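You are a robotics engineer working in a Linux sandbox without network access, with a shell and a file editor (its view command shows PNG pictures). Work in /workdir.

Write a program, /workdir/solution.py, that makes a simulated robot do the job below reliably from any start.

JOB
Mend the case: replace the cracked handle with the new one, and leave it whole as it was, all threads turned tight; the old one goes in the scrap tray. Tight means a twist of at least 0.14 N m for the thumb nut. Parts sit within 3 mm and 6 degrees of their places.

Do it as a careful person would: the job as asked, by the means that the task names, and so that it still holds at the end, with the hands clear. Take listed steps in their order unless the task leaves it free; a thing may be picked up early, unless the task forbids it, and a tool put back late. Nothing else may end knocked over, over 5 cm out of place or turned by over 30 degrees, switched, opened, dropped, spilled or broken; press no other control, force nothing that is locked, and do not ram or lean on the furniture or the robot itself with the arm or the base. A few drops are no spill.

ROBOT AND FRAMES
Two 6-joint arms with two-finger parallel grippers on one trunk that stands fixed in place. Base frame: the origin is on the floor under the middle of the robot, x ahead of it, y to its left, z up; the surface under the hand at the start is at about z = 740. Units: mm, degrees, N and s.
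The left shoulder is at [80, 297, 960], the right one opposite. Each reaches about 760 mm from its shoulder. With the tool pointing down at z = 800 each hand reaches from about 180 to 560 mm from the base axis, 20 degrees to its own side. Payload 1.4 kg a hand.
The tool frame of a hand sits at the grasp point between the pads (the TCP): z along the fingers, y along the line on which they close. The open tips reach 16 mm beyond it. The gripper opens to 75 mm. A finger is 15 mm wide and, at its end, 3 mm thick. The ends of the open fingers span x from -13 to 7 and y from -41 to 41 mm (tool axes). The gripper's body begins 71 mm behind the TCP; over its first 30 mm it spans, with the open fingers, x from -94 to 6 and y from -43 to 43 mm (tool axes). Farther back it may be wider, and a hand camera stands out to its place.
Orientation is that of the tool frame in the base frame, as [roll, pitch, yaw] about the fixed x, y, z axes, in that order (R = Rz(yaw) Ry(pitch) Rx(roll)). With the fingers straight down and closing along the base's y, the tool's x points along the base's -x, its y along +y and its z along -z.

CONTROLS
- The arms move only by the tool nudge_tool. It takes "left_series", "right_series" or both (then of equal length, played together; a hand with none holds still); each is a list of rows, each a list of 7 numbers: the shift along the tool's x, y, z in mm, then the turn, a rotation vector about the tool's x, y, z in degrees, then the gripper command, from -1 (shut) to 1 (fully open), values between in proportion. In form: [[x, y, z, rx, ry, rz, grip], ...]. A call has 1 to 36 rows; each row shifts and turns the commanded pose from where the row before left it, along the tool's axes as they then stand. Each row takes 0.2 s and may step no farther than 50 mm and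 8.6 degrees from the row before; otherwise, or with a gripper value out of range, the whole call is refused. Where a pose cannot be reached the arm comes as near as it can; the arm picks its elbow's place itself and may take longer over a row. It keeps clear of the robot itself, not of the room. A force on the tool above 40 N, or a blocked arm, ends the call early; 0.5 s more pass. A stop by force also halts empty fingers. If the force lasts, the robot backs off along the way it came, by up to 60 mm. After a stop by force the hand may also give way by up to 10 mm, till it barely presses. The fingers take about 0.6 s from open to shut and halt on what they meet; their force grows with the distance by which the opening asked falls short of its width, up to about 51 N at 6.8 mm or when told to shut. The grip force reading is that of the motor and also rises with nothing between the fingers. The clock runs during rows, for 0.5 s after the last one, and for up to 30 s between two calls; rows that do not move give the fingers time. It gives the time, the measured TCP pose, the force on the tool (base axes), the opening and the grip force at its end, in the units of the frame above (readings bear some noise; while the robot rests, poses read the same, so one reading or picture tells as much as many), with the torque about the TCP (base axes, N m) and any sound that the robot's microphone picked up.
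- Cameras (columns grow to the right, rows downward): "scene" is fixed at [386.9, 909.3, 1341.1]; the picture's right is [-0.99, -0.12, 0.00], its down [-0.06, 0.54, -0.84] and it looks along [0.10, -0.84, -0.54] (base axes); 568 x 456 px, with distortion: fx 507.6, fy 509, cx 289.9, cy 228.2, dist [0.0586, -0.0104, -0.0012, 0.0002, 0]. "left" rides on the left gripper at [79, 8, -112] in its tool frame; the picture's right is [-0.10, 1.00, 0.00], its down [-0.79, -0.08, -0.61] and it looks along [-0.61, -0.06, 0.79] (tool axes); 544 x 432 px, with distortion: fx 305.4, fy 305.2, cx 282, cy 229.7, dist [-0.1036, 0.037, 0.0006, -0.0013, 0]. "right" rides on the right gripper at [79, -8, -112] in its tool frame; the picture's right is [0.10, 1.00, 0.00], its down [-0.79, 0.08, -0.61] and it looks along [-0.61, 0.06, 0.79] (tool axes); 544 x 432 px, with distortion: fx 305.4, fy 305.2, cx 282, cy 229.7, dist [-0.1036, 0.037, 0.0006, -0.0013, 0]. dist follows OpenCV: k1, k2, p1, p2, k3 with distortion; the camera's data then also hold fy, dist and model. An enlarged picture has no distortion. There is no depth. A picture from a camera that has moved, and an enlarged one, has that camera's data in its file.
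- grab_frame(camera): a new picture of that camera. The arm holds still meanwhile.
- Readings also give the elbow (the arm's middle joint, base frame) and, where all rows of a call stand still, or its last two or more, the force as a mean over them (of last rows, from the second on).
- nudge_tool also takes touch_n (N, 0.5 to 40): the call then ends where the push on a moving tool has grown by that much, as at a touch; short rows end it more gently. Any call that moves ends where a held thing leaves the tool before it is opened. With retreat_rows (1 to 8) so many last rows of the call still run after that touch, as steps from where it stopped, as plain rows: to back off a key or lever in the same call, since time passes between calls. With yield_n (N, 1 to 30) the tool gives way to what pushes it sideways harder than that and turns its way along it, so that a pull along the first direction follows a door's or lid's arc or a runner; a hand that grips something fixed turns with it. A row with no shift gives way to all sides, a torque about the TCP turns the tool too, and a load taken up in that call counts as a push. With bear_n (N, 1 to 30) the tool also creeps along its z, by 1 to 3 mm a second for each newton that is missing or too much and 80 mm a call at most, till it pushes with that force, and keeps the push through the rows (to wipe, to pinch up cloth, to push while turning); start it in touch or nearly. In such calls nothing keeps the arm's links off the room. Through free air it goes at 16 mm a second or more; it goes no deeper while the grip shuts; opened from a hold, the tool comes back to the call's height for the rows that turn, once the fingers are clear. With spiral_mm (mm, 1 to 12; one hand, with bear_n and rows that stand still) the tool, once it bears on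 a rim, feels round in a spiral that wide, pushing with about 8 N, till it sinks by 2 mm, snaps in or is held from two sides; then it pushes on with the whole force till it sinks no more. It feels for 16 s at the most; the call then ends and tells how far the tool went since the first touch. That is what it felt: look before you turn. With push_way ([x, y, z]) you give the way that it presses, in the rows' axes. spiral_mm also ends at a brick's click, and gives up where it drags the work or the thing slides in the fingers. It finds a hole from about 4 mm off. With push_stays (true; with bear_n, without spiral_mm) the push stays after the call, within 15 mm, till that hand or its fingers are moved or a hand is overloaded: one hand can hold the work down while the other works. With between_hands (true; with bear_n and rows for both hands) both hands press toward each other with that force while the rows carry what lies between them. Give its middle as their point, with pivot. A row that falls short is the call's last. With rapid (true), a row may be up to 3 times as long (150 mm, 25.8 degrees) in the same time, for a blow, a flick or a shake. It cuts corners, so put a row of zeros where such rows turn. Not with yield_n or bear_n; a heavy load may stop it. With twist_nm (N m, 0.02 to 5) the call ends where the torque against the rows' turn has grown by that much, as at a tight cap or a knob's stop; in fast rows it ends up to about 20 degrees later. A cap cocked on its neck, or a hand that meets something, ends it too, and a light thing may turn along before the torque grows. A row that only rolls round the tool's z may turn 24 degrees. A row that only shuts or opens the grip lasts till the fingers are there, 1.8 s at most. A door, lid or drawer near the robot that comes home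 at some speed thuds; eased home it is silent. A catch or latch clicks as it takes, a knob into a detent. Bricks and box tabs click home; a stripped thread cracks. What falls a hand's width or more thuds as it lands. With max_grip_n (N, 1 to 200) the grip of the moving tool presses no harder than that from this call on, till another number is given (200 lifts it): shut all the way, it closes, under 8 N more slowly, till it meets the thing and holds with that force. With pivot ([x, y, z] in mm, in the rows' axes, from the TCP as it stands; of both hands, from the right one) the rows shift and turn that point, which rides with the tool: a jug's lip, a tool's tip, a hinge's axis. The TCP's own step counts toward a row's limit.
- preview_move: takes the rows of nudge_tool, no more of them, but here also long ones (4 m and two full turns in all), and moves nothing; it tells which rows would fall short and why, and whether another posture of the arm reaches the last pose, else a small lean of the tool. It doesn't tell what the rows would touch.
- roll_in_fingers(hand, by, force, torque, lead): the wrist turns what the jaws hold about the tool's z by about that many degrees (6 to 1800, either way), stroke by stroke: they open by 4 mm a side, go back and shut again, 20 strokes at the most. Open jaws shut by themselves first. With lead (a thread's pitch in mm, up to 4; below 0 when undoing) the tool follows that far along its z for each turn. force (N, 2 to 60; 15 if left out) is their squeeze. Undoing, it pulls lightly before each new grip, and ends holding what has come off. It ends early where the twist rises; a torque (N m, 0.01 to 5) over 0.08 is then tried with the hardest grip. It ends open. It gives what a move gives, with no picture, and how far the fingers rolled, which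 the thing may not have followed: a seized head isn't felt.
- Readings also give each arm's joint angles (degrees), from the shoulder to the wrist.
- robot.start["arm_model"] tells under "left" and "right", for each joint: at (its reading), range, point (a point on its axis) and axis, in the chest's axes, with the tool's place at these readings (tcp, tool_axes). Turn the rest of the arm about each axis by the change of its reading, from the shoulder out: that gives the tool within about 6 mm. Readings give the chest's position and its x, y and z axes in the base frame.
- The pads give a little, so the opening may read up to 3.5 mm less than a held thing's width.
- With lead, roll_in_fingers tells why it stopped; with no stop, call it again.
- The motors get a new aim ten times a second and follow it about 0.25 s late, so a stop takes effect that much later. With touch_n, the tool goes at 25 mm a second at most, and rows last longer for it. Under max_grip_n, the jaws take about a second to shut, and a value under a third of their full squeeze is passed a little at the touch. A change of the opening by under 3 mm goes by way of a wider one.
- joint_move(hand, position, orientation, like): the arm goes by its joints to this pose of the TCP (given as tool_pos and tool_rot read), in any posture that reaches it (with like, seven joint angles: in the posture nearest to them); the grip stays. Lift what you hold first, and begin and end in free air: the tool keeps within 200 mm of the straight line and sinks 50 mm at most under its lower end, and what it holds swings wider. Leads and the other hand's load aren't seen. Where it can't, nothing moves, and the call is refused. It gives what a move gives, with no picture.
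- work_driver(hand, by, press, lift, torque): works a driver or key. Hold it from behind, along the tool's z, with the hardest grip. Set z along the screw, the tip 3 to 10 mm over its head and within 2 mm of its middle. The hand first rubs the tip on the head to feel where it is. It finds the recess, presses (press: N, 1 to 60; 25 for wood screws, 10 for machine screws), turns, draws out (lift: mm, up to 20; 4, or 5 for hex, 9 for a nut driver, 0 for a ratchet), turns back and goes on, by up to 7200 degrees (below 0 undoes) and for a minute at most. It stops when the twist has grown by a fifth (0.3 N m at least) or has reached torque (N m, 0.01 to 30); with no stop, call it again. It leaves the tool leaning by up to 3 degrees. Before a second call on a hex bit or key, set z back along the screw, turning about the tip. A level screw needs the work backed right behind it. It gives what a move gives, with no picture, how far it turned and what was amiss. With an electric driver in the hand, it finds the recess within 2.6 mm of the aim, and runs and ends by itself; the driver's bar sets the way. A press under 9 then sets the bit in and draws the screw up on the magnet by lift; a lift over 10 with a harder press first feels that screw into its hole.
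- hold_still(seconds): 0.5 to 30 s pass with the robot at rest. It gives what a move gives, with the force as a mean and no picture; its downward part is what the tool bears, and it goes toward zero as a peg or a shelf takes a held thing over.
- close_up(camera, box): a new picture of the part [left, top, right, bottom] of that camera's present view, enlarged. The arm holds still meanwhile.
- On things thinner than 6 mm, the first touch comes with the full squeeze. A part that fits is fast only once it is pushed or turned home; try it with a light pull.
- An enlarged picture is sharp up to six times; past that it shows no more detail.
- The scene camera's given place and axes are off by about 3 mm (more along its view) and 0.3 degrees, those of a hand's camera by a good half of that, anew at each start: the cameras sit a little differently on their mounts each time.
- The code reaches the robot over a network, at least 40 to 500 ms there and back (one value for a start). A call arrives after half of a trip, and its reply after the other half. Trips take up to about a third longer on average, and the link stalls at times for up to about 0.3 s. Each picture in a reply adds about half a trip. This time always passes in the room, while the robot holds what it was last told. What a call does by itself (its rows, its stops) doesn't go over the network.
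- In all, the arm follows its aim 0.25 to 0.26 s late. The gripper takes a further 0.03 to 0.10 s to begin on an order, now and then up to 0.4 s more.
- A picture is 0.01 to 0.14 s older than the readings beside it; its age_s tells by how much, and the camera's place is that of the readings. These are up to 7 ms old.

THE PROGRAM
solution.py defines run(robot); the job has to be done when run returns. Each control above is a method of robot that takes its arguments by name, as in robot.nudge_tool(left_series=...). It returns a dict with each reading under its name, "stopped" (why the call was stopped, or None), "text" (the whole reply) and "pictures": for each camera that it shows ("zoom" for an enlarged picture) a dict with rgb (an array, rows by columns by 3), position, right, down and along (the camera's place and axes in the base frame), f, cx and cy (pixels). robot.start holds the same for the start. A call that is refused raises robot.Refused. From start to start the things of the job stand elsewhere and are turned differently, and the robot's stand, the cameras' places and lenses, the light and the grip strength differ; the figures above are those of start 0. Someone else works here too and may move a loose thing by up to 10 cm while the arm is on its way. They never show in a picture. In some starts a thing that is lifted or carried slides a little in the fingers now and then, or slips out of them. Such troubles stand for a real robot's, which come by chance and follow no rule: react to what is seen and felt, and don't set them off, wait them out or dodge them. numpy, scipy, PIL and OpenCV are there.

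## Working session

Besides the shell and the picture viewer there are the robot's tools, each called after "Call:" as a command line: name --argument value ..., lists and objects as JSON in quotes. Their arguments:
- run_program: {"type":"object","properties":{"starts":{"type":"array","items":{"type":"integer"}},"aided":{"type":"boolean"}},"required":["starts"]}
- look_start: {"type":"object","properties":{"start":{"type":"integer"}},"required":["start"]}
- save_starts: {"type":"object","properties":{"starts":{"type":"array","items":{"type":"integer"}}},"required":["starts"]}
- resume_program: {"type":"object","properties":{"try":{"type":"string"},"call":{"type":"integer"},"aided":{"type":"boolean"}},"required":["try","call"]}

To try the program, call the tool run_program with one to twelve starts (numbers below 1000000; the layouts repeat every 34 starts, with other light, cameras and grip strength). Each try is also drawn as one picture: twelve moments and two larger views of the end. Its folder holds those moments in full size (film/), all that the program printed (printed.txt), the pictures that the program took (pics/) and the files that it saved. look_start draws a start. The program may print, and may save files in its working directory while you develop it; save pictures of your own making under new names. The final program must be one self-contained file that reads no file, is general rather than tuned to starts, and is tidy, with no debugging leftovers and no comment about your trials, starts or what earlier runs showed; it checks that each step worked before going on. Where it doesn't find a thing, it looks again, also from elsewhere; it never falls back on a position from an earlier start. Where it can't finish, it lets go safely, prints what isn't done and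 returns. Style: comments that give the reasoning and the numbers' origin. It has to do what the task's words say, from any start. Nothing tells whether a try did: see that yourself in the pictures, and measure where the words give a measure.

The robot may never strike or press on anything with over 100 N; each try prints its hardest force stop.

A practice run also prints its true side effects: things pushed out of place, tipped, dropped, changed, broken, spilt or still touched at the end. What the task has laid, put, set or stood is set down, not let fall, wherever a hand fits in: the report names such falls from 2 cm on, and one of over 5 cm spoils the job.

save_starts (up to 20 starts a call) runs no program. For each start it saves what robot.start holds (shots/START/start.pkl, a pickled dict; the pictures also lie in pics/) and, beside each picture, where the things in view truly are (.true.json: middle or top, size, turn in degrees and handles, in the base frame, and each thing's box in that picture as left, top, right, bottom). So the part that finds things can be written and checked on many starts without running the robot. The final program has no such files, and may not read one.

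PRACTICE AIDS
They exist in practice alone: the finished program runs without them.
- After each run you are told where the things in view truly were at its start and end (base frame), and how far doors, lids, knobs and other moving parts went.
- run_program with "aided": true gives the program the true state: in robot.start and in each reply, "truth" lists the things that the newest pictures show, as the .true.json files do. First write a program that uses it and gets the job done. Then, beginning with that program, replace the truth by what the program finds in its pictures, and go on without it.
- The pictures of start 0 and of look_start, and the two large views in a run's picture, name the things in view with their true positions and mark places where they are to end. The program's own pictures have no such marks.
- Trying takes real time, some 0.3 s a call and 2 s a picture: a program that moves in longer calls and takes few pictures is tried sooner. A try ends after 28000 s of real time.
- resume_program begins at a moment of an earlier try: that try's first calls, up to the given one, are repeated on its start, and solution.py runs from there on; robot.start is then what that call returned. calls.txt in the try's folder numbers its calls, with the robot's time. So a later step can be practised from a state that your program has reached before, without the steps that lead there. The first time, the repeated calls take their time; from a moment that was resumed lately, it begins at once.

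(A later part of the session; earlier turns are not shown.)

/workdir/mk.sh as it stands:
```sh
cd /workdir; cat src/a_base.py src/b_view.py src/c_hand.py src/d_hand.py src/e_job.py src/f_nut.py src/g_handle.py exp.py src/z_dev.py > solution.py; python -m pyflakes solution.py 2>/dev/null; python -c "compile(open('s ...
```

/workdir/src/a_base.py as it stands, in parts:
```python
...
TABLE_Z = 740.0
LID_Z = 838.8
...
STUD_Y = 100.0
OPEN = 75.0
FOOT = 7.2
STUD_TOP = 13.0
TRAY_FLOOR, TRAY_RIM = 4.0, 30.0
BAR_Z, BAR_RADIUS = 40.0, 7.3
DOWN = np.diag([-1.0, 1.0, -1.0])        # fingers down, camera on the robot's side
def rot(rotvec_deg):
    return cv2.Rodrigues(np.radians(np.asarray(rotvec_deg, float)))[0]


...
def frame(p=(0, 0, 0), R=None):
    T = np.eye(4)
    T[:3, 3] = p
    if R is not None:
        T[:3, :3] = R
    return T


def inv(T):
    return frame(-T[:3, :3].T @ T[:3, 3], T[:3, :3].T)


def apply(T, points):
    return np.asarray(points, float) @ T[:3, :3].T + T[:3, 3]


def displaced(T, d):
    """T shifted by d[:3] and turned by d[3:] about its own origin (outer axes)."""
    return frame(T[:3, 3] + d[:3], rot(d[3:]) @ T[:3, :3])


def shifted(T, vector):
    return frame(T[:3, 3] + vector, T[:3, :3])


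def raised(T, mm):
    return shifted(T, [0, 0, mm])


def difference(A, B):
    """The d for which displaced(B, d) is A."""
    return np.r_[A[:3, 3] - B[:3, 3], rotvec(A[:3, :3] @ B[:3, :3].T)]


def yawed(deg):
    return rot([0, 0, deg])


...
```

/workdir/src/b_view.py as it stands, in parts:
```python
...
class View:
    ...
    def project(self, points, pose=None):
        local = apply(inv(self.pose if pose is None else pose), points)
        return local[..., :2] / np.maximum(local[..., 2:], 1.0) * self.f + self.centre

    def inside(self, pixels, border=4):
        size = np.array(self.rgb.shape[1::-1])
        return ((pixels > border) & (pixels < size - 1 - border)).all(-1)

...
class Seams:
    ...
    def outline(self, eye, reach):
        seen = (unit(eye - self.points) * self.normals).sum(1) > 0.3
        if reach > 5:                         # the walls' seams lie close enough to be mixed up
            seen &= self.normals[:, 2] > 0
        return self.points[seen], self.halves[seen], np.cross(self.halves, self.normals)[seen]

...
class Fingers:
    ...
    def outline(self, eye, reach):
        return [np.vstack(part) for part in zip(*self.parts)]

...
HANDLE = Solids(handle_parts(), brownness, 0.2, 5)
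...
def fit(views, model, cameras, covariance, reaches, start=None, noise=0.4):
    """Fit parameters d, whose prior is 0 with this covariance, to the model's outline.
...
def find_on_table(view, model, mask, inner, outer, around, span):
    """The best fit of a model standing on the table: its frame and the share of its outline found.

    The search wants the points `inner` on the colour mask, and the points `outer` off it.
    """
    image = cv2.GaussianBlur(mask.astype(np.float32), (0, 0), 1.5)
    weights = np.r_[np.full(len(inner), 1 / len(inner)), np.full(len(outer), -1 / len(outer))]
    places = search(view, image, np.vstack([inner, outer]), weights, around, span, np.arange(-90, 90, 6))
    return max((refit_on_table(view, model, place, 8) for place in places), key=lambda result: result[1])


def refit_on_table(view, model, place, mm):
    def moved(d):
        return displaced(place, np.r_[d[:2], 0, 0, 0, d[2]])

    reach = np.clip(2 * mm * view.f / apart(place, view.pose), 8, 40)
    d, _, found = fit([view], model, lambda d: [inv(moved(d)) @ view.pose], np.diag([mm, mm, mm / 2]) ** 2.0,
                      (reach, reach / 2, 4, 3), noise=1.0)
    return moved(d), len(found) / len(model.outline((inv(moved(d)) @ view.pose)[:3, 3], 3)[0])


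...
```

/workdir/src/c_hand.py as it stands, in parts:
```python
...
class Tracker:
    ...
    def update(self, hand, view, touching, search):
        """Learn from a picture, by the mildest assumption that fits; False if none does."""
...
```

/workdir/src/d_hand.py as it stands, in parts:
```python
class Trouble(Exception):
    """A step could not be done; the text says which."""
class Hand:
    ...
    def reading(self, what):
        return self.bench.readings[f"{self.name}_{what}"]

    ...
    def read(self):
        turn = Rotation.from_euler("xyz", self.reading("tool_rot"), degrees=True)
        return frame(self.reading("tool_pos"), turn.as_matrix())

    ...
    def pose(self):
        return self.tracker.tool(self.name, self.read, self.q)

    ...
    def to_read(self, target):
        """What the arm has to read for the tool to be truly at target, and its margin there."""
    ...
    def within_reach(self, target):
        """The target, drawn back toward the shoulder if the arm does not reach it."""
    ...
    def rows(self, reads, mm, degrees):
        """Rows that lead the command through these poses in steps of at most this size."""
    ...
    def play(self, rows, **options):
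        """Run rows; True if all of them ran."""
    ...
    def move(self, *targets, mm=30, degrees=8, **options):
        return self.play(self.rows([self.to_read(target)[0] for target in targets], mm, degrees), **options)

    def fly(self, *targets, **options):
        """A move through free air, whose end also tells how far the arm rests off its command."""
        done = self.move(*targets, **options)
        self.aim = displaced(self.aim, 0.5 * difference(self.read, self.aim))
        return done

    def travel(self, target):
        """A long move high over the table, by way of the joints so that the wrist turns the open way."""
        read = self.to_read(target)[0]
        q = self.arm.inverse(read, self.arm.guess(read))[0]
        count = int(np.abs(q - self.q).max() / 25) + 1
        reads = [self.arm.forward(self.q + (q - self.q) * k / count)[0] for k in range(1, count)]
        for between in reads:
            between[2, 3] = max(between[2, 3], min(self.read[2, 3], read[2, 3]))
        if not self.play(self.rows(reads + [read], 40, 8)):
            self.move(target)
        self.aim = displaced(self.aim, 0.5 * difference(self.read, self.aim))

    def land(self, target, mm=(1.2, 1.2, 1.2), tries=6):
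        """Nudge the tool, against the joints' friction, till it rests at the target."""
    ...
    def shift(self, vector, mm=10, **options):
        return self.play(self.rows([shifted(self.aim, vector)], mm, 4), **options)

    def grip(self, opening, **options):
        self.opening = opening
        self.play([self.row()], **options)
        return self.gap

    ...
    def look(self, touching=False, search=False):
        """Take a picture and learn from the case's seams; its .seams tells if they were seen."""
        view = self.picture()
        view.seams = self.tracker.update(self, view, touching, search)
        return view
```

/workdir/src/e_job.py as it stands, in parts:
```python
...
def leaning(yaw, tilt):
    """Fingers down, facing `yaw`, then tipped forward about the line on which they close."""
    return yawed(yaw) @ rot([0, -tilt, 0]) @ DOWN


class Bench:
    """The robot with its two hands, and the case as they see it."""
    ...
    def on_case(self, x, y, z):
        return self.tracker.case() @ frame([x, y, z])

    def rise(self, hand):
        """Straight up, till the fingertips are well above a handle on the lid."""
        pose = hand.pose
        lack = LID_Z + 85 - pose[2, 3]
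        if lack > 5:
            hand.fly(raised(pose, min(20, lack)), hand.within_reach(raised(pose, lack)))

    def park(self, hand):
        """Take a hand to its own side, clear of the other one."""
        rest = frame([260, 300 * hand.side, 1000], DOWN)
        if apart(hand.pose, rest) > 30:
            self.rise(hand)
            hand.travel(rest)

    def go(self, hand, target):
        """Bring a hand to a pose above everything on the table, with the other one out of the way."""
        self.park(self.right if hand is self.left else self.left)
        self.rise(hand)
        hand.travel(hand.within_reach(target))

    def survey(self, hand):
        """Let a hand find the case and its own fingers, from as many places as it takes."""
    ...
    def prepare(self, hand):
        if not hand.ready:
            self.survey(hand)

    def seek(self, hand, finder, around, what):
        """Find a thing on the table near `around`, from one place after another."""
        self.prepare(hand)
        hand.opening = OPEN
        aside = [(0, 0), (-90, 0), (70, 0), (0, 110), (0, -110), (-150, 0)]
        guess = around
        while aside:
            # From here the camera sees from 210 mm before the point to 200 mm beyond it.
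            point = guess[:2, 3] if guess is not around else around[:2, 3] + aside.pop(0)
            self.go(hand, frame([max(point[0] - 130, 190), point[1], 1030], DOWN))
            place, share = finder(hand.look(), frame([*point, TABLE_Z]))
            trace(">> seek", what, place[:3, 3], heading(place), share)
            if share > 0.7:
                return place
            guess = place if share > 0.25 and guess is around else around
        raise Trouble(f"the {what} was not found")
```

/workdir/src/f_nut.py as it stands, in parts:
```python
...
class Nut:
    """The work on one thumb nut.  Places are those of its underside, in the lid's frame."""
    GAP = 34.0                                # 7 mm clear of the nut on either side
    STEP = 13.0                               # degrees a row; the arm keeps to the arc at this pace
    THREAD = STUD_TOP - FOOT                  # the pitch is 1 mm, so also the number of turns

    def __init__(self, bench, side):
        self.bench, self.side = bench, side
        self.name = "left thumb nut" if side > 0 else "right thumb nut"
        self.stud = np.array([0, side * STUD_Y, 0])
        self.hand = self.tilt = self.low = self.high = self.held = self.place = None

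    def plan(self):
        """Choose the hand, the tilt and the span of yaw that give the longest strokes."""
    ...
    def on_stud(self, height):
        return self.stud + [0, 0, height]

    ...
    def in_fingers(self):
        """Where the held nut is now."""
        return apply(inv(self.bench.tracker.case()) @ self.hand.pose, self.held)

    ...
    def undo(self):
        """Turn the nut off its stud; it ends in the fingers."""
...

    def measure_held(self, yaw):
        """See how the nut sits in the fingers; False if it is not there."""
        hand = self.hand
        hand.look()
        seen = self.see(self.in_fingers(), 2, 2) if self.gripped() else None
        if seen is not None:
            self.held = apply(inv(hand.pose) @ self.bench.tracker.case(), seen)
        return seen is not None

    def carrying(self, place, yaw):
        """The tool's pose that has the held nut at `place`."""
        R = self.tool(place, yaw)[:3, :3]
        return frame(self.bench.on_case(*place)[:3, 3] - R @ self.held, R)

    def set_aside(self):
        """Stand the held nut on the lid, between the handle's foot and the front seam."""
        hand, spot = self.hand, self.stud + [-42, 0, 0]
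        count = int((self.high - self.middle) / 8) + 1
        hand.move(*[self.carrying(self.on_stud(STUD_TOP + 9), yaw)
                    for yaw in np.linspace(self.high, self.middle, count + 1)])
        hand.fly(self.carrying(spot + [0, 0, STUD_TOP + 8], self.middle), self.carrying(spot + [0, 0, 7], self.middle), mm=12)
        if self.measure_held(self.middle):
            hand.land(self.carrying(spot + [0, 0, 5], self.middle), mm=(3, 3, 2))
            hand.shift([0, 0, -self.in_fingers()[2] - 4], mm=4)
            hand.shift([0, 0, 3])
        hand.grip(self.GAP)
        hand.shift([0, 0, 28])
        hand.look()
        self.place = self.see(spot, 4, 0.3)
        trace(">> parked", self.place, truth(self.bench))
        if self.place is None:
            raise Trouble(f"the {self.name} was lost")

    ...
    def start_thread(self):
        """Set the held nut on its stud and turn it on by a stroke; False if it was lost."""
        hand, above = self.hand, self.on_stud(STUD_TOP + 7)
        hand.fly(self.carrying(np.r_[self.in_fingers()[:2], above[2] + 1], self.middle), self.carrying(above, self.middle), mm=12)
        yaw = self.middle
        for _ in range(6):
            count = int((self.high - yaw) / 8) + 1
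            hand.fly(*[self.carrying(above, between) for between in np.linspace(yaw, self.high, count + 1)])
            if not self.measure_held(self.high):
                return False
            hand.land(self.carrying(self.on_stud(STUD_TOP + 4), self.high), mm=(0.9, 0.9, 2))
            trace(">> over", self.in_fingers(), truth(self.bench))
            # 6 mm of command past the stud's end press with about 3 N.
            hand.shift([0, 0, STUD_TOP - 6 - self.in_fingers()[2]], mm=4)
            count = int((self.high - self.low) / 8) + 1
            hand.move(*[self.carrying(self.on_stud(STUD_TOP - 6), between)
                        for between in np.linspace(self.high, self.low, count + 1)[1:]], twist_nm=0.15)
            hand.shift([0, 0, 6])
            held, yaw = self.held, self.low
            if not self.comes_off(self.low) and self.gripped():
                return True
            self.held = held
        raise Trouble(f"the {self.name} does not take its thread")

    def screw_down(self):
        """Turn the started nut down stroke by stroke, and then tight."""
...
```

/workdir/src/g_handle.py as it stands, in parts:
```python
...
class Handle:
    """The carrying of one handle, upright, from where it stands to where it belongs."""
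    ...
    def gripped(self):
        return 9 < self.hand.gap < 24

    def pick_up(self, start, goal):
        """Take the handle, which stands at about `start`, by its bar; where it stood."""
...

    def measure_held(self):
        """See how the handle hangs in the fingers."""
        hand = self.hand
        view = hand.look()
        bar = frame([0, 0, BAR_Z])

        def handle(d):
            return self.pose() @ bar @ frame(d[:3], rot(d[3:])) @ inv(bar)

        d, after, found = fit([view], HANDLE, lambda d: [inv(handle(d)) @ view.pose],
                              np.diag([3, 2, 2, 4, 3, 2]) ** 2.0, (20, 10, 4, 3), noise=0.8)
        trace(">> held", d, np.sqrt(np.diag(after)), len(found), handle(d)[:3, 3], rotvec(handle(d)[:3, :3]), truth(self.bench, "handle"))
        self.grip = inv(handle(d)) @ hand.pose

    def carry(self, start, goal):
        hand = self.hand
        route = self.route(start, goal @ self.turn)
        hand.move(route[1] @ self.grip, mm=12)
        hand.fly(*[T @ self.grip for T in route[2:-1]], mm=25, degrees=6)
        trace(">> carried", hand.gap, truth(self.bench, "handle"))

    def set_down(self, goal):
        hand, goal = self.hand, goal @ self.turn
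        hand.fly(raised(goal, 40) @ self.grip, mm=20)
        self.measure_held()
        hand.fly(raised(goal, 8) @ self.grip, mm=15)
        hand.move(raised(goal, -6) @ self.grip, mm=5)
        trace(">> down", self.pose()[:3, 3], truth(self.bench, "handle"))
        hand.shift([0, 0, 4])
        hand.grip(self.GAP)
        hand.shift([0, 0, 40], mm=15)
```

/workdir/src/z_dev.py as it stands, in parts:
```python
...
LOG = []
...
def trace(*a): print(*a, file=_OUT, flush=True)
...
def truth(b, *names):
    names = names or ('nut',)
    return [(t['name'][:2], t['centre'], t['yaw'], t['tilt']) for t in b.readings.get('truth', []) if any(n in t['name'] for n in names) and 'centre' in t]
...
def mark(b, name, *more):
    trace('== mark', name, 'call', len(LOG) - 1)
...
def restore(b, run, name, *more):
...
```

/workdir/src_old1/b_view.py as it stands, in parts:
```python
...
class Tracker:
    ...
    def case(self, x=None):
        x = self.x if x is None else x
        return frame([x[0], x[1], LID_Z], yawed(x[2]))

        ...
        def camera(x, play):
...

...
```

View /workdir/v/a.png

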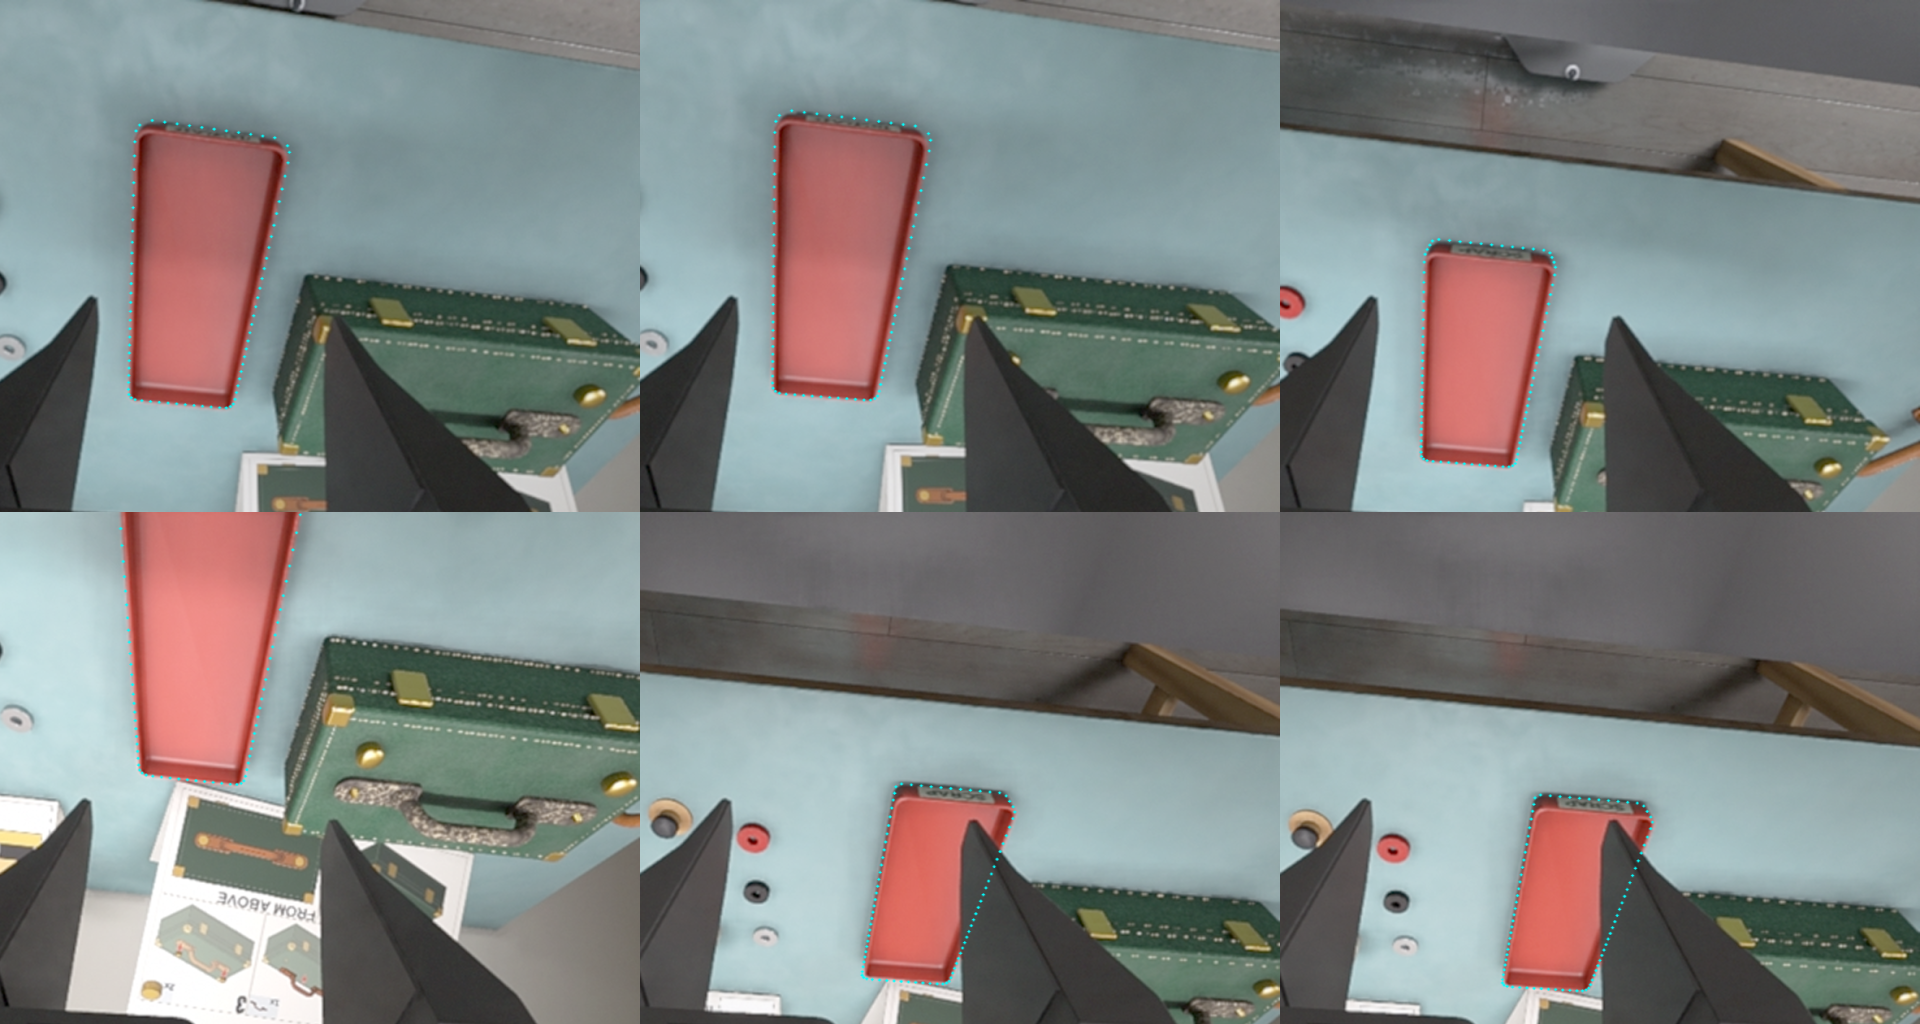

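```bash
cd /workdir && python - <<'E'
s=open('src/b_view.py').read()
s=s.replace('''    return max((refit_on_table(view, model, place, 8) for place in places), key=lambda result: result[1])
''','''    place, share = max((refit_on_table(view, model, place, 8) for place in places), key=lambda result: result[1])
    # Cut off by the picture's edge, a long thing could lie anywhere along its length.
    whole = view.inside(view.project(apply(place, np.vstack(model.parts)))).all()
    return place, share if whole else min(share, 0.4)
''').replace("(reach, reach / 2, 4, 3), noise=1.0)","(reach, reach / 2, 4, 3), noise=1.3)")
open('src/b_view.py','w').write(s)
s=open('src/e_job.py').read()
s=s.replace('''            self.go(hand, frame([max(point[0] - 130, 190), point[1], 1030], DOWN))''','''            x, y = point - hand.arm.points[0, :2]
            yaw = np.degrees(np.arctan2(y, x)) / 2
            self.go(hand, frame([*point, 1020], yawed(yaw)) @ frame([-min(110, x - 130), 0, 0], leaning(0, 5)))''').replace("if share > 0.7:","if share > 0.5:")
s=s.replace('''        self.park(self.right if hand is self.left else self.left)''','''        self.park(self.other(hand))''').replace('''    def rise(self''','''    def other(self, hand):
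        return self.right if hand is self.left else self.left

    def rise(self''')
open('src/e_job.py','w').write(s)
s=open('src/d_hand.py').read()
s=s.replace('''    def travel(self''','''    def glide(self, *targets, mm=12, degrees=8, **options):
        """A short move that allows for how far the arm now hangs off its command."""
        offset = np.r_[difference(self.aim, self.read)[:3], 0, 0, 0]
        return self.play(self.rows([displaced(self.to_read(T)[0], offset) for T in targets], mm, degrees), **options)

    def travel(self''')
open('src/d_hand.py','w').write(s)
s=open('src/f_nut.py').read()
a=s.index("        count = int((self.high - self.middle) / 8) + 1"); b=s.index("            hand.land(self.carrying(spot + [0, 0, 5]")
s=s[:a]+'''        if self.measure_held():
            self.lift_clear()
            hand.glide(self.carrying(spot + [0, 0, self.CLEAR], self.high))
            hand.glide(*self.swing(spot + [0, 0, self.CLEAR], self.high, self.middle))
            hand.fly(self.carrying(spot + [0, 0, 7], self.middle), mm=8)
        if self.measure_held():
'''+s[b:]
s=s.replace("def measure_held(self, yaw)","def measure_held(self)").replace("self.measure_held(self.high)","self.measure_held()")
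s=s.replace('''    def set_aside(self''','''    def swing(self, place, start, end):
        """Poses that turn the held nut, at one place, from one yaw to another."""
        return [self.carrying(place, yaw) for yaw in np.linspace(start, end, int(abs(end - start) / 7.5) + 2)[1:]]

    def lift_clear(self):
        for _ in range(4):
            lack = self.CLEAR - self.in_fingers()[2]
            if lack < 2:
                break
            self.hand.shift([0, 0, lack + 1], mm=7)

    def set_aside(self''')
s=s.replace("    THREAD = STUD_TOP - FOOT                  # the pitch is 1 mm, so also the number of turns\n","    CLEAR = STUD_TOP + 10                     # the height at which it is carried\n")
a=s.index("        hand, above = self.hand, self.on_stud(STUD_TOP + 7)"); b=s.index("            if not self.measure_held():\n                return False")
s=s[:a]+'''        hand, above, yaw = self.hand, self.on_stud(self.CLEAR), self.middle
        for _ in range(6):
            self.lift_clear()
            hand.glide(self.carrying(above, yaw), *self.swing(above, yaw, self.high))
'''+s[b:]
a=s.index("            count = int((self.high - self.low) / 8) + 1\n            hand.move("); b=s.index("            hand.shift([0, 0, 6])")
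s=s[:a]+'''            hand.glide(*self.swing(self.on_stud(STUD_TOP), self.high, self.low), twist_nm=0.15)
'''+s[b:]
open('src/f_nut.py','w').write(s)
s=open('src/g_handle.py').read()
a=s.index("    def measure_held(self)"); b=s.index("    def carry(self")
s=s[:a]+'''    def measure_held(self, watcher=None, touching=False):
        """See how the handle hangs in the fingers, also through the other hand's camera."""
        hand = self.hand
        views = [hand.look(touching)] + ([watcher.look()] if watcher else [])
        bar, expected = frame([0, 0, BAR_Z]), self.pose()

        def handle(d):
            return expected @ bar @ frame(d[:3], rot(d[3:6])) @ inv(bar)

        def cameras(d):
            # Looking along the lid, the carrying hand may not see where it is in that direction.
            own = shifted(views[0].pose, expected[:3, 0] * d[6])
            return [inv(handle(d)) @ pose for pose in [own] + [view.pose for view in views[1:]]]

        d, after, found = fit(views, HANDLE, cameras, np.diag([4, 2, 2, 4, 3, 2, 3 if watcher else 0.01]) ** 2.0,
                              (20, 10, 4, 3), noise=0.6)
        trace(">> held", d, np.sqrt(np.diag(after)), len(found), [v.seams for v in views], truth(self.bench, "handle"))
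        self.grip = inv(handle(d)) @ hand.pose
        for n, (v, c) in enumerate(zip(views, cameras(d))): keep(v, HANDLE, c)
        return len(found)

    def watch(self):
        """Bring the other hand to where its camera sees both studs from the front."""
        bench, watcher = self.bench, self.bench.other(self.hand)
        watcher.opening = OPEN
        facing = bench.tracker.case() @ frame(R=yawed(-35 * watcher.side))
        watcher.travel(watcher.within_reach(facing @ frame([-175, 0, 175], leaning(0, 30))))
        return watcher

    def holes(self):
        """Where the two holes' lower rims are, from the feet of their studs."""
        holes = apply(inv(self.bench.tracker.case()) @ self.pose(), [[STUD_Y, 0, 0], [-STUD_Y, 0, 0]])
        return holes - [[0, STUD_Y * np.sign(y), 0] for y in holes[:, 1]]

'''+s[b:]
open('src/g_handle.py','w').write(s)
s=open('src/z_dev.py').read()
s+='''def resume(robot, run):
    now = robot.start; robot.start = pickle.load(open(f'/workdir/runs/{run}/log.pkl', 'rb'))[0][2]
    b = Bench(robot); b.readings.update(now); return b
def keep(v, model, cam):
    im = cv2.resize((255 * (v.rgb / 255) ** .7).astype(np.uint8), None, fx=2, fy=2, interpolation=cv2.INTER_CUBIC)
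    for p in (v.project(model.outline(cam[:3, 3], 2)[0], cam) + .5) * 2 - .5:
        if np.abs(p).max() < 5000: cv2.circle(im, tuple(int(round(c * 16)) for c in p), 20, (0, 255, 255), -1, cv2.LINE_AA, 4)
    keep.n = getattr(keep, 'n', 0) + 1
    cv2.imwrite(f'k{len(LOG)-1:03d}_{keep.n}.jpg', im[:, :, ::-1])
'''
open('src/z_dev.py','w').write(s)
E
cat > exp.py <<'E'

def run(robot):
    R='012_start8'
    b = resume(robot, R); nuts = [Nut(b, 1), Nut(b, -1)]; new = Handle(b, "new handle"); restore(b, R, 'over', *nuts, new)
    seat = lambda: b.tracker.case() @ frame(R=yawed(90)) @ new.turn
    w = new.watch(); h = new.hand
    goal = lambda z, o=(0,0): shifted(seat(), [o[0], o[1], z]) @ new.grip
    new.measure_held(w)
    for o in ((0,0),(0,1.2),(1.2,0),(0,-2),(-2,0),(2,2),(0,0)):
        h.glide(goal(18,o), mm=6); new.measure_held(w); h.land(goal(17,o), mm=(.5,.5,2)); new.measure_held(w)
        trace('>>> above', o, new.holes().ravel(), truth(b, 'handle','case'))
        h.shift([0, 0, 6 - new.holes()[:,2].mean()], mm=3); new.measure_held(w, True); trace('>>> pressed', new.holes().ravel(), h.reading('ft_force'), truth(b, 'handle','case'))
        if new.holes()[:,2].max() > 10:
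            a = h.aim
            h.play(h.rows([displaced(a, np.r_[k/9*np.cos(k), k/9*np.sin(k), 0, 0, 0, k/36*np.sin(k*.43)]) for k in range(35)] + [a], 10, 4))
            new.measure_held(w, True); trace('>>> wiggled', new.holes().ravel(), h.reading('ft_force'), truth(b, 'handle','case'))
        h.shift([0, 0, 16], mm=4)
E
sh mk.sh
```

```text
(no output)
```

Call:
resume_program --try "012_start8" --call 195 --aided true

```text
start 8: the program ran to its end; ended at 487 s after 98 calls; force stops 0; side effects: case grip is still touched; picture: runs/013_start8/film.png
truly, at the start (base frame, mm): handle middle [452.0, 229.0, 765.0], turned -164.0 degrees; thumb nut middle [465.0, 50.0, 853.0], turned -90.0 degrees; thumb nut middle [465.0, -150.0, 853.0], turned -90.0 degrees; cracked handle middle [465.0, -50.0, 865.0], turned -90.0 degrees; scrap tray top [415.0, -295.0, 744.0], turned -90.0 degrees; case middle [464.0, -50.0, 796.0], turned -90.0 degrees; scrap tray middle [415.0, -295.0, 755.0], turned -90.0 degrees; leather ring middle [355.0, -490.0, 746.0], turned -90.0 degrees; leather ring middle [435.0, -490.0, 746.0], turned -90.0 degrees
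truly, at the end (base frame, mm): handle middle [465.0, -51.0, 889.0], turned 90.0 degrees; thumb nut middle [424.0, 51.0, 847.0], turned -160.0 degrees; thumb nut middle [423.0, -151.0, 847.0], turned -152.0 degrees; cracked handle middle [415.0, -300.0, 769.0], turned 178.0 degrees; scrap tray top [415.0, -295.0, 744.0], turned -90.0 degrees; case middle [463.0, -50.0, 796.0], turned -90.0 degrees; leaflet middle [737.0, -132.0, 873.0], turned -91.0 degrees; scrap tray middle [415.0, -295.0, 755.0], turned -90.0 degrees; leather ring middle [355.0, -490.0, 746.0], turned -90.0 degrees
```

```bash
cd /workdir; grep -E '^>>' runs/013_start8/trace.txt | sed "s/('cr'[^)]*)//" | cut -c1-220 | awk 'NR<8 || /^>>>/'; ls runs/013_start8/k*.jpg | head -6; python - <<'E'
import cv2,glob,numpy as np
f=sorted(glob.glob('/workdir/runs/013_start8/k*.jpg'),key=lambda s:int(s.split('_')[-1][:-4]))
cv2.imwrite('/workdir/v/a.png',np.hstack([cv2.imread(f[4])[:, 200:900],cv2.imread(f[5])]))
E
```

```text
>> held [ 1.42  0.43 -2.05 -0.08 -0.79  0.26  0.32] [0.25 0.12 0.16 0.23 0.11 0.08 0.41] 95 [np.False_, np.True_] [('ha', [464.0, -49.0, 886.0], 91.0, 1), ]
>> held [ 0.79 -0.44  0.21  0.26  0.08 -0.06  0.93] [0.27 0.13 0.17 0.25 0.11 0.1  0.43] 92 [np.False_, np.True_] [('ha', [465.0, -52.0, 882.0], 90.0, 1), ]
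>> held [ 0.72 -0.24 -1.36 -0.21  0.07 -0.12  0.44] [0.29 0.14 0.17 0.26 0.12 0.1  0.51] 95 [np.False_, np.True_] [('ha', [464.0, -51.0, 883.0], 90.0, 1), ]
>>> above (0, 0) [-1.66 -1.1  17.6  -0.09 -1.11 17.11] [('ha', [464.0, -51.0, 883.0], 90.0, 1), , ('ca', [463.0, -50.0, 796.0], -90.0, 0)]
>> held [-0.16  0.    0.94  0.19  0.94 -0.03  0.76] [0.26 0.14 0.2  0.27 0.12 0.1  0.51] 86 [np.False_, np.True_] [('ha', [464.0, -51.0, 871.0], 90.0, 1), ]
>>> pressed [-2.14  0.16  4.65 -0.31  0.13  7.63] [1.4, -1.0, 0.4] [('ha', [464.0, -51.0, 871.0], 90.0, 1), , ('ca', [463.0, -50.0, 796.0], -90.0, 0)]
>> held [-0.09  0.1   0.11  0.29 -1.01  0.31  0.88] [0.29 0.14 0.2  0.27 0.15 0.11 0.51] 90 [np.False_, np.True_] [('ha', [464.0, -48.0, 878.0], 90.0, 1), ]
>>> above (0, 1.2) [ 0.74  0.61 21.84  0.61  0.6  19.6 ] [('ha', [466.0, -49.0, 886.0], 90.0, 1), , ('ca', [463.0, -50.0, 796.0], -90.0, 0)]
>>> pressed [ 0.57  0.98  1.86 -0.31  0.97  1.64] [9.4, -7.7, 0.8] [('ha', [465.0, -49.0, 867.0], 90.0, 1), , ('ca', [463.0, -50.0, 796.0], -90.0, 0)]
>>> above (1.2, 0) [ 2.64  1.34 19.33  2.57  1.34 18.26] [('ha', [468.0, -48.0, 883.0], 90.0, 1), , ('ca', [463.0, -50.0, 796.0], -90.0, 0)]
>>> pressed [ 4.12  0.34 13.82  3.62  0.32 11.15] [1.7, -1.7, 3.2] [('ha', [469.0, -49.0, 877.0], 90.0, 0), , ('ca', [463.0, -50.0, 796.0], -90.0, 0)]
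>>> wiggled [ 5.24 -1.4  13.13  4.37 -1.41 11.67] [6.8, -6.3, 3.7] [('ha', [469.0, -51.0, 877.0], 90.0, 1), , ('ca', [463.0, -50.0, 796.0], -90.0, 0)]
>>> above (0, -2) [-0.75 -2.14 15.39  0.19 -2.14 15.32] [('ha', [465.0, -52.0, 880.0], 90.0, 1), , ('ca', [463.0, -50.0, 796.0], -90.0, 0)]
>>> pressed [-0.88 -1.53 12.65 -0.21 -1.54 12.63] [2.4, -0.6, 2.5] [('ha', [465.0, -51.0, 877.0], 90.0, 1), , ('ca', [463.0, -50.0, 796.0], -90.0, 0)]
>>> wiggled [ 0.41 -1.19 11.75 -0.89 -1.19 12.26] [-5.8, 5.1, -1.4] [('ha', [465.0, -51.0, 877.0], 90.0, 1), , ('ca', [463.0, -50.0, 796.0], -90.0, 0)]
>>> above (-2, 0) [-3.73 -0.7  16.97 -2.64 -0.7  17.57] [('ha', [462.0, -51.0, 882.0], 90.0, 1), , ('ca', [463.0, -50.0, 796.0], -90.0, 0)]
>>> pressed [-1.3  -2.72 12.83 -0.31 -2.72 11.84] [1.4, -1.5, 2.4] [('ha', [464.0, -52.0, 877.0], 90.0, 1), , ('ca', [463.0, -50.0, 796.0], -90.0, 0)]
>>> wiggled [-0.54  0.35  9.93 -0.65  0.35  9.6 ] [0.0, -0.4, -0.2] [('ha', [464.0, -50.0, 875.0], 90.0, 1), , ('ca', [463.0, -50.0, 796.0], -90.0, 0)]
>>> above (2, 2) [ 2.66  2.31 14.67  1.88  2.31 15.14] [('ha', [467.0, -48.0, 880.0], 90.0, 1), , ('ca', [463.0, -50.0, 796.0], -90.0, 0)]
>>> pressed [ 3.76  1.03 13.48  3.4   1.02 11.2 ] [7.9, -6.2, 3.2] [('ha', [469.0, -48.0, 877.0], 90.0, 0), , ('ca', [463.0, -50.0, 796.0], -90.0, 0)]
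>>> wiggled [ 6.94  4.11 13.04  5.17  4.1  11.76] [2.4, -1.8, 0.6] [('ha', [471.0, -45.0, 877.0], 91.0, 0), , ('ca', [463.0, -50.0, 796.0], -90.0, 0)]
>>> above (0, 0) [-0.85 -0.78 17.08 -0.47 -0.78 16.86] [('ha', [465.0, -51.0, 882.0], 90.0, 1), , ('ca', [463.0, -50.0, 796.0], -90.0, 0)]
>>> pressed [-1.07 -0.11  1.45 -1.07 -0.11  2.63] [5.4, -5.0, 0.7] [('ha', [464.0, -50.0, 867.0], 90.0, 1), , ('ca', [463.0, -50.0, 796.0], -90.0, 0)]
runs/013_start8/k003_1.jpg
runs/013_start8/k003_2.jpg
runs/013_start8/k006_3.jpg
runs/013_start8/k006_4.jpg
runs/013_start8/k012_5.jpg
runs/013_start8/k012_6.jpg
```

View /workdir/v/a.png

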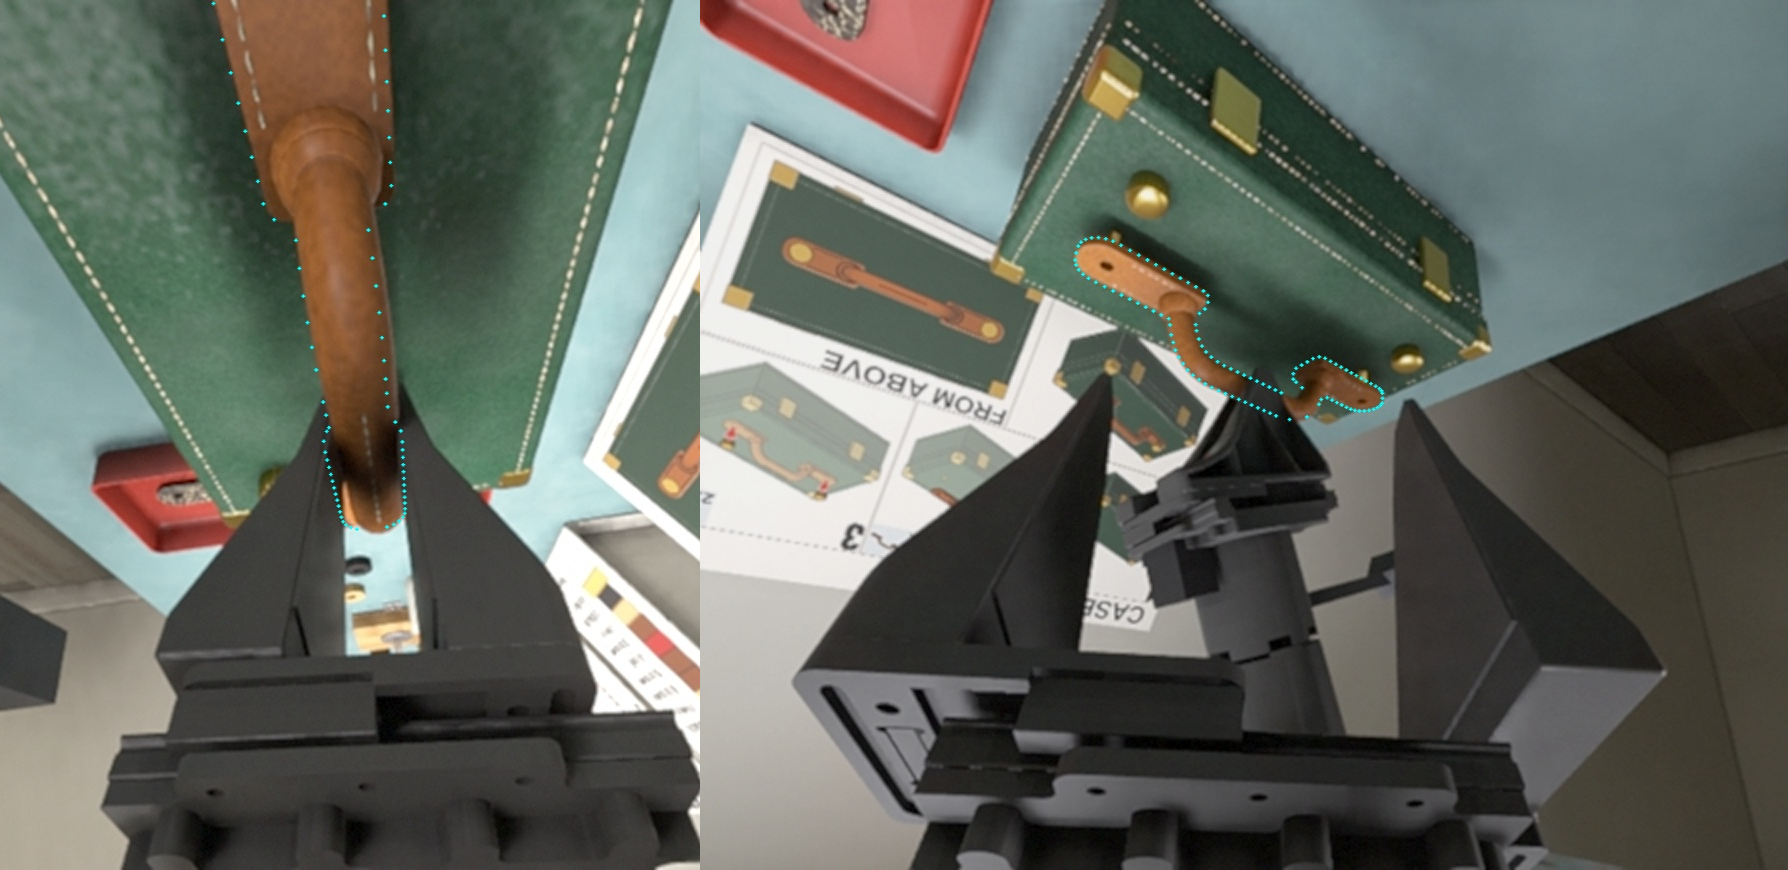

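```bash
cd /workdir && python - <<'E'
s=open('src/g_handle.py').read()
a=s.index("    def carry(self")
s=s[:a]+'''    def carry(self, start, goal):
        hand = self.hand
        route = self.route(start, goal @ self.turn)
        hand.move(route[1] @ self.grip, mm=12)
        for _ in range(3):
            lack = self.CARRY_Z - self.pose()[2, 3]
            if lack > 3:
                hand.shift([0, 0, lack])
        if self.gripped():
            hand.glide(*[T @ self.grip for T in route[2:-1]], mm=25, degrees=6)
            hand.aim = displaced(hand.aim, 0.5 * difference(hand.read, hand.aim))
        trace(">> carried", hand.gap, truth(self.bench, "handle"))
        if not self.gripped():
            raise Trouble(f"the {self.name} slipped out of the fingers")

    def let_go(self):
        self.hand.shift([0, 0, 3])
        self.hand.grip(self.GAP)
        self.hand.shift([0, 0, 40], mm=15)

    def set_down(self, goal):
        """Lower the handle till it stands, which shows as the hand staying behind its command."""
        hand, goal = self.hand, goal @ self.turn
        hand.fly(raised(goal, 40) @ self.grip, mm=20)
        hand.land(raised(goal, 40) @ self.grip, mm=(4, 4, 10))
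        hand.fly(raised(goal, 8) @ self.grip, mm=15)
        for _ in range(4):
            before = hand.pose[2, 3]
            hand.shift([0, 0, -7], mm=4)
            if before - hand.pose[2, 3] < 3 and self.pose()[2, 3] < goal[2, 3] + 8:
                break
        trace(">> down", self.pose()[:3, 3], truth(self.bench, "handle"))
        self.let_go()

    def seat(self):
        return self.bench.tracker.case() @ frame(R=yawed(90)) @ self.turn

    def put_on_studs(self):
        """Lower the handle's holes over both studs, which they take from about 1.5 mm off."""
        hand, watcher = self.hand, self.watch()
        for _ in range(5):
            self.measure_held(watcher)
            hand.glide(raised(self.seat(), STUD_TOP + 5) @ self.grip, mm=6)
            self.measure_held(watcher)
            hand.land(raised(self.seat(), STUD_TOP + 3) @ self.grip, mm=(0.8, 0.8, 2))
            trace(">> above", self.holes().ravel(), truth(self.bench, "handle"))
            hand.shift([0, 0, STUD_TOP - 6 - self.holes()[:, 2].mean()], mm=3)
            for _ in range(5):
                self.measure_held(watcher, touching=True)
                heights = self.holes()[:, 2]
                trace(">> pressed", self.holes().ravel(), truth(self.bench, "handle"))
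                if heights.max() < 3:
                    return
                miss = difference(self.seat() @ self.grip, hand.pose)
                if heights.max() < STUD_TOP - 3:          # both studs are in: on down
                    miss[:3] = 0, 0, -heights.mean() - 3
                else:                                     # it rests on a stud's end: slide it there
                    miss[2:5] = min(0, -2 - (hand.aim[2, 3] - hand.read[2, 3])), 0, 0
                hand.play(hand.rows([displaced(hand.aim, miss)], 2, 1))
            hand.glide(raised(hand.pose, STUD_TOP + 8 - heights.min()), mm=5)
        raise Trouble(f"the {self.name} does not go over the studs")
'''
open('src/g_handle.py','w').write(s)
s=open('src/e_job.py').read()
s=s.replace('''        self.prepare(hand)
        hand.opening = OPEN
''','''        self.prepare(hand)
        hand.opening = hand.opening and OPEN
''')
open('src/e_job.py','w').write(s)
E
cat > exp.py <<'E'

def run(robot):
    b = Bench(robot); nuts = [Nut(b, 1), Nut(b, -1)]
    b.survey(b.left)
    for nut in nuts:
        nut.undo(); nut.set_aside()
    mark(b, 'undone', *nuts)
    seat = lambda: b.tracker.case() @ frame(R=yawed(90))
    tray = raised(b.seek(b.right, find_tray, b.on_case(-50, -245, TABLE_Z - LID_Z), "scrap tray"), TRAY_FLOOR)
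    old = Handle(b, "cracked handle")
    start = old.pick_up(seat(), tray); old.carry(start, tray); old.set_down(tray)
    start = b.seek(b.left, find_new_handle, b.on_case(-30, 240, TABLE_Z - LID_Z), "new handle")
    new = Handle(b, "new handle")
    start = new.pick_up(start, seat()); new.carry(start, seat())
    mark(b, 'over', *nuts, new)
    new.put_on_studs(); new.let_go()
    mark(b, 'seated', *nuts, new)
    for nut in nuts:
        nut.pick_up()
        if not nut.start_thread(): raise Trouble('nut lost')
        nut.screw_down(); nut.let_go()
    b.park(b.left); b.park(b.right)
E
sh mk.sh
```

```text
(no output)
```

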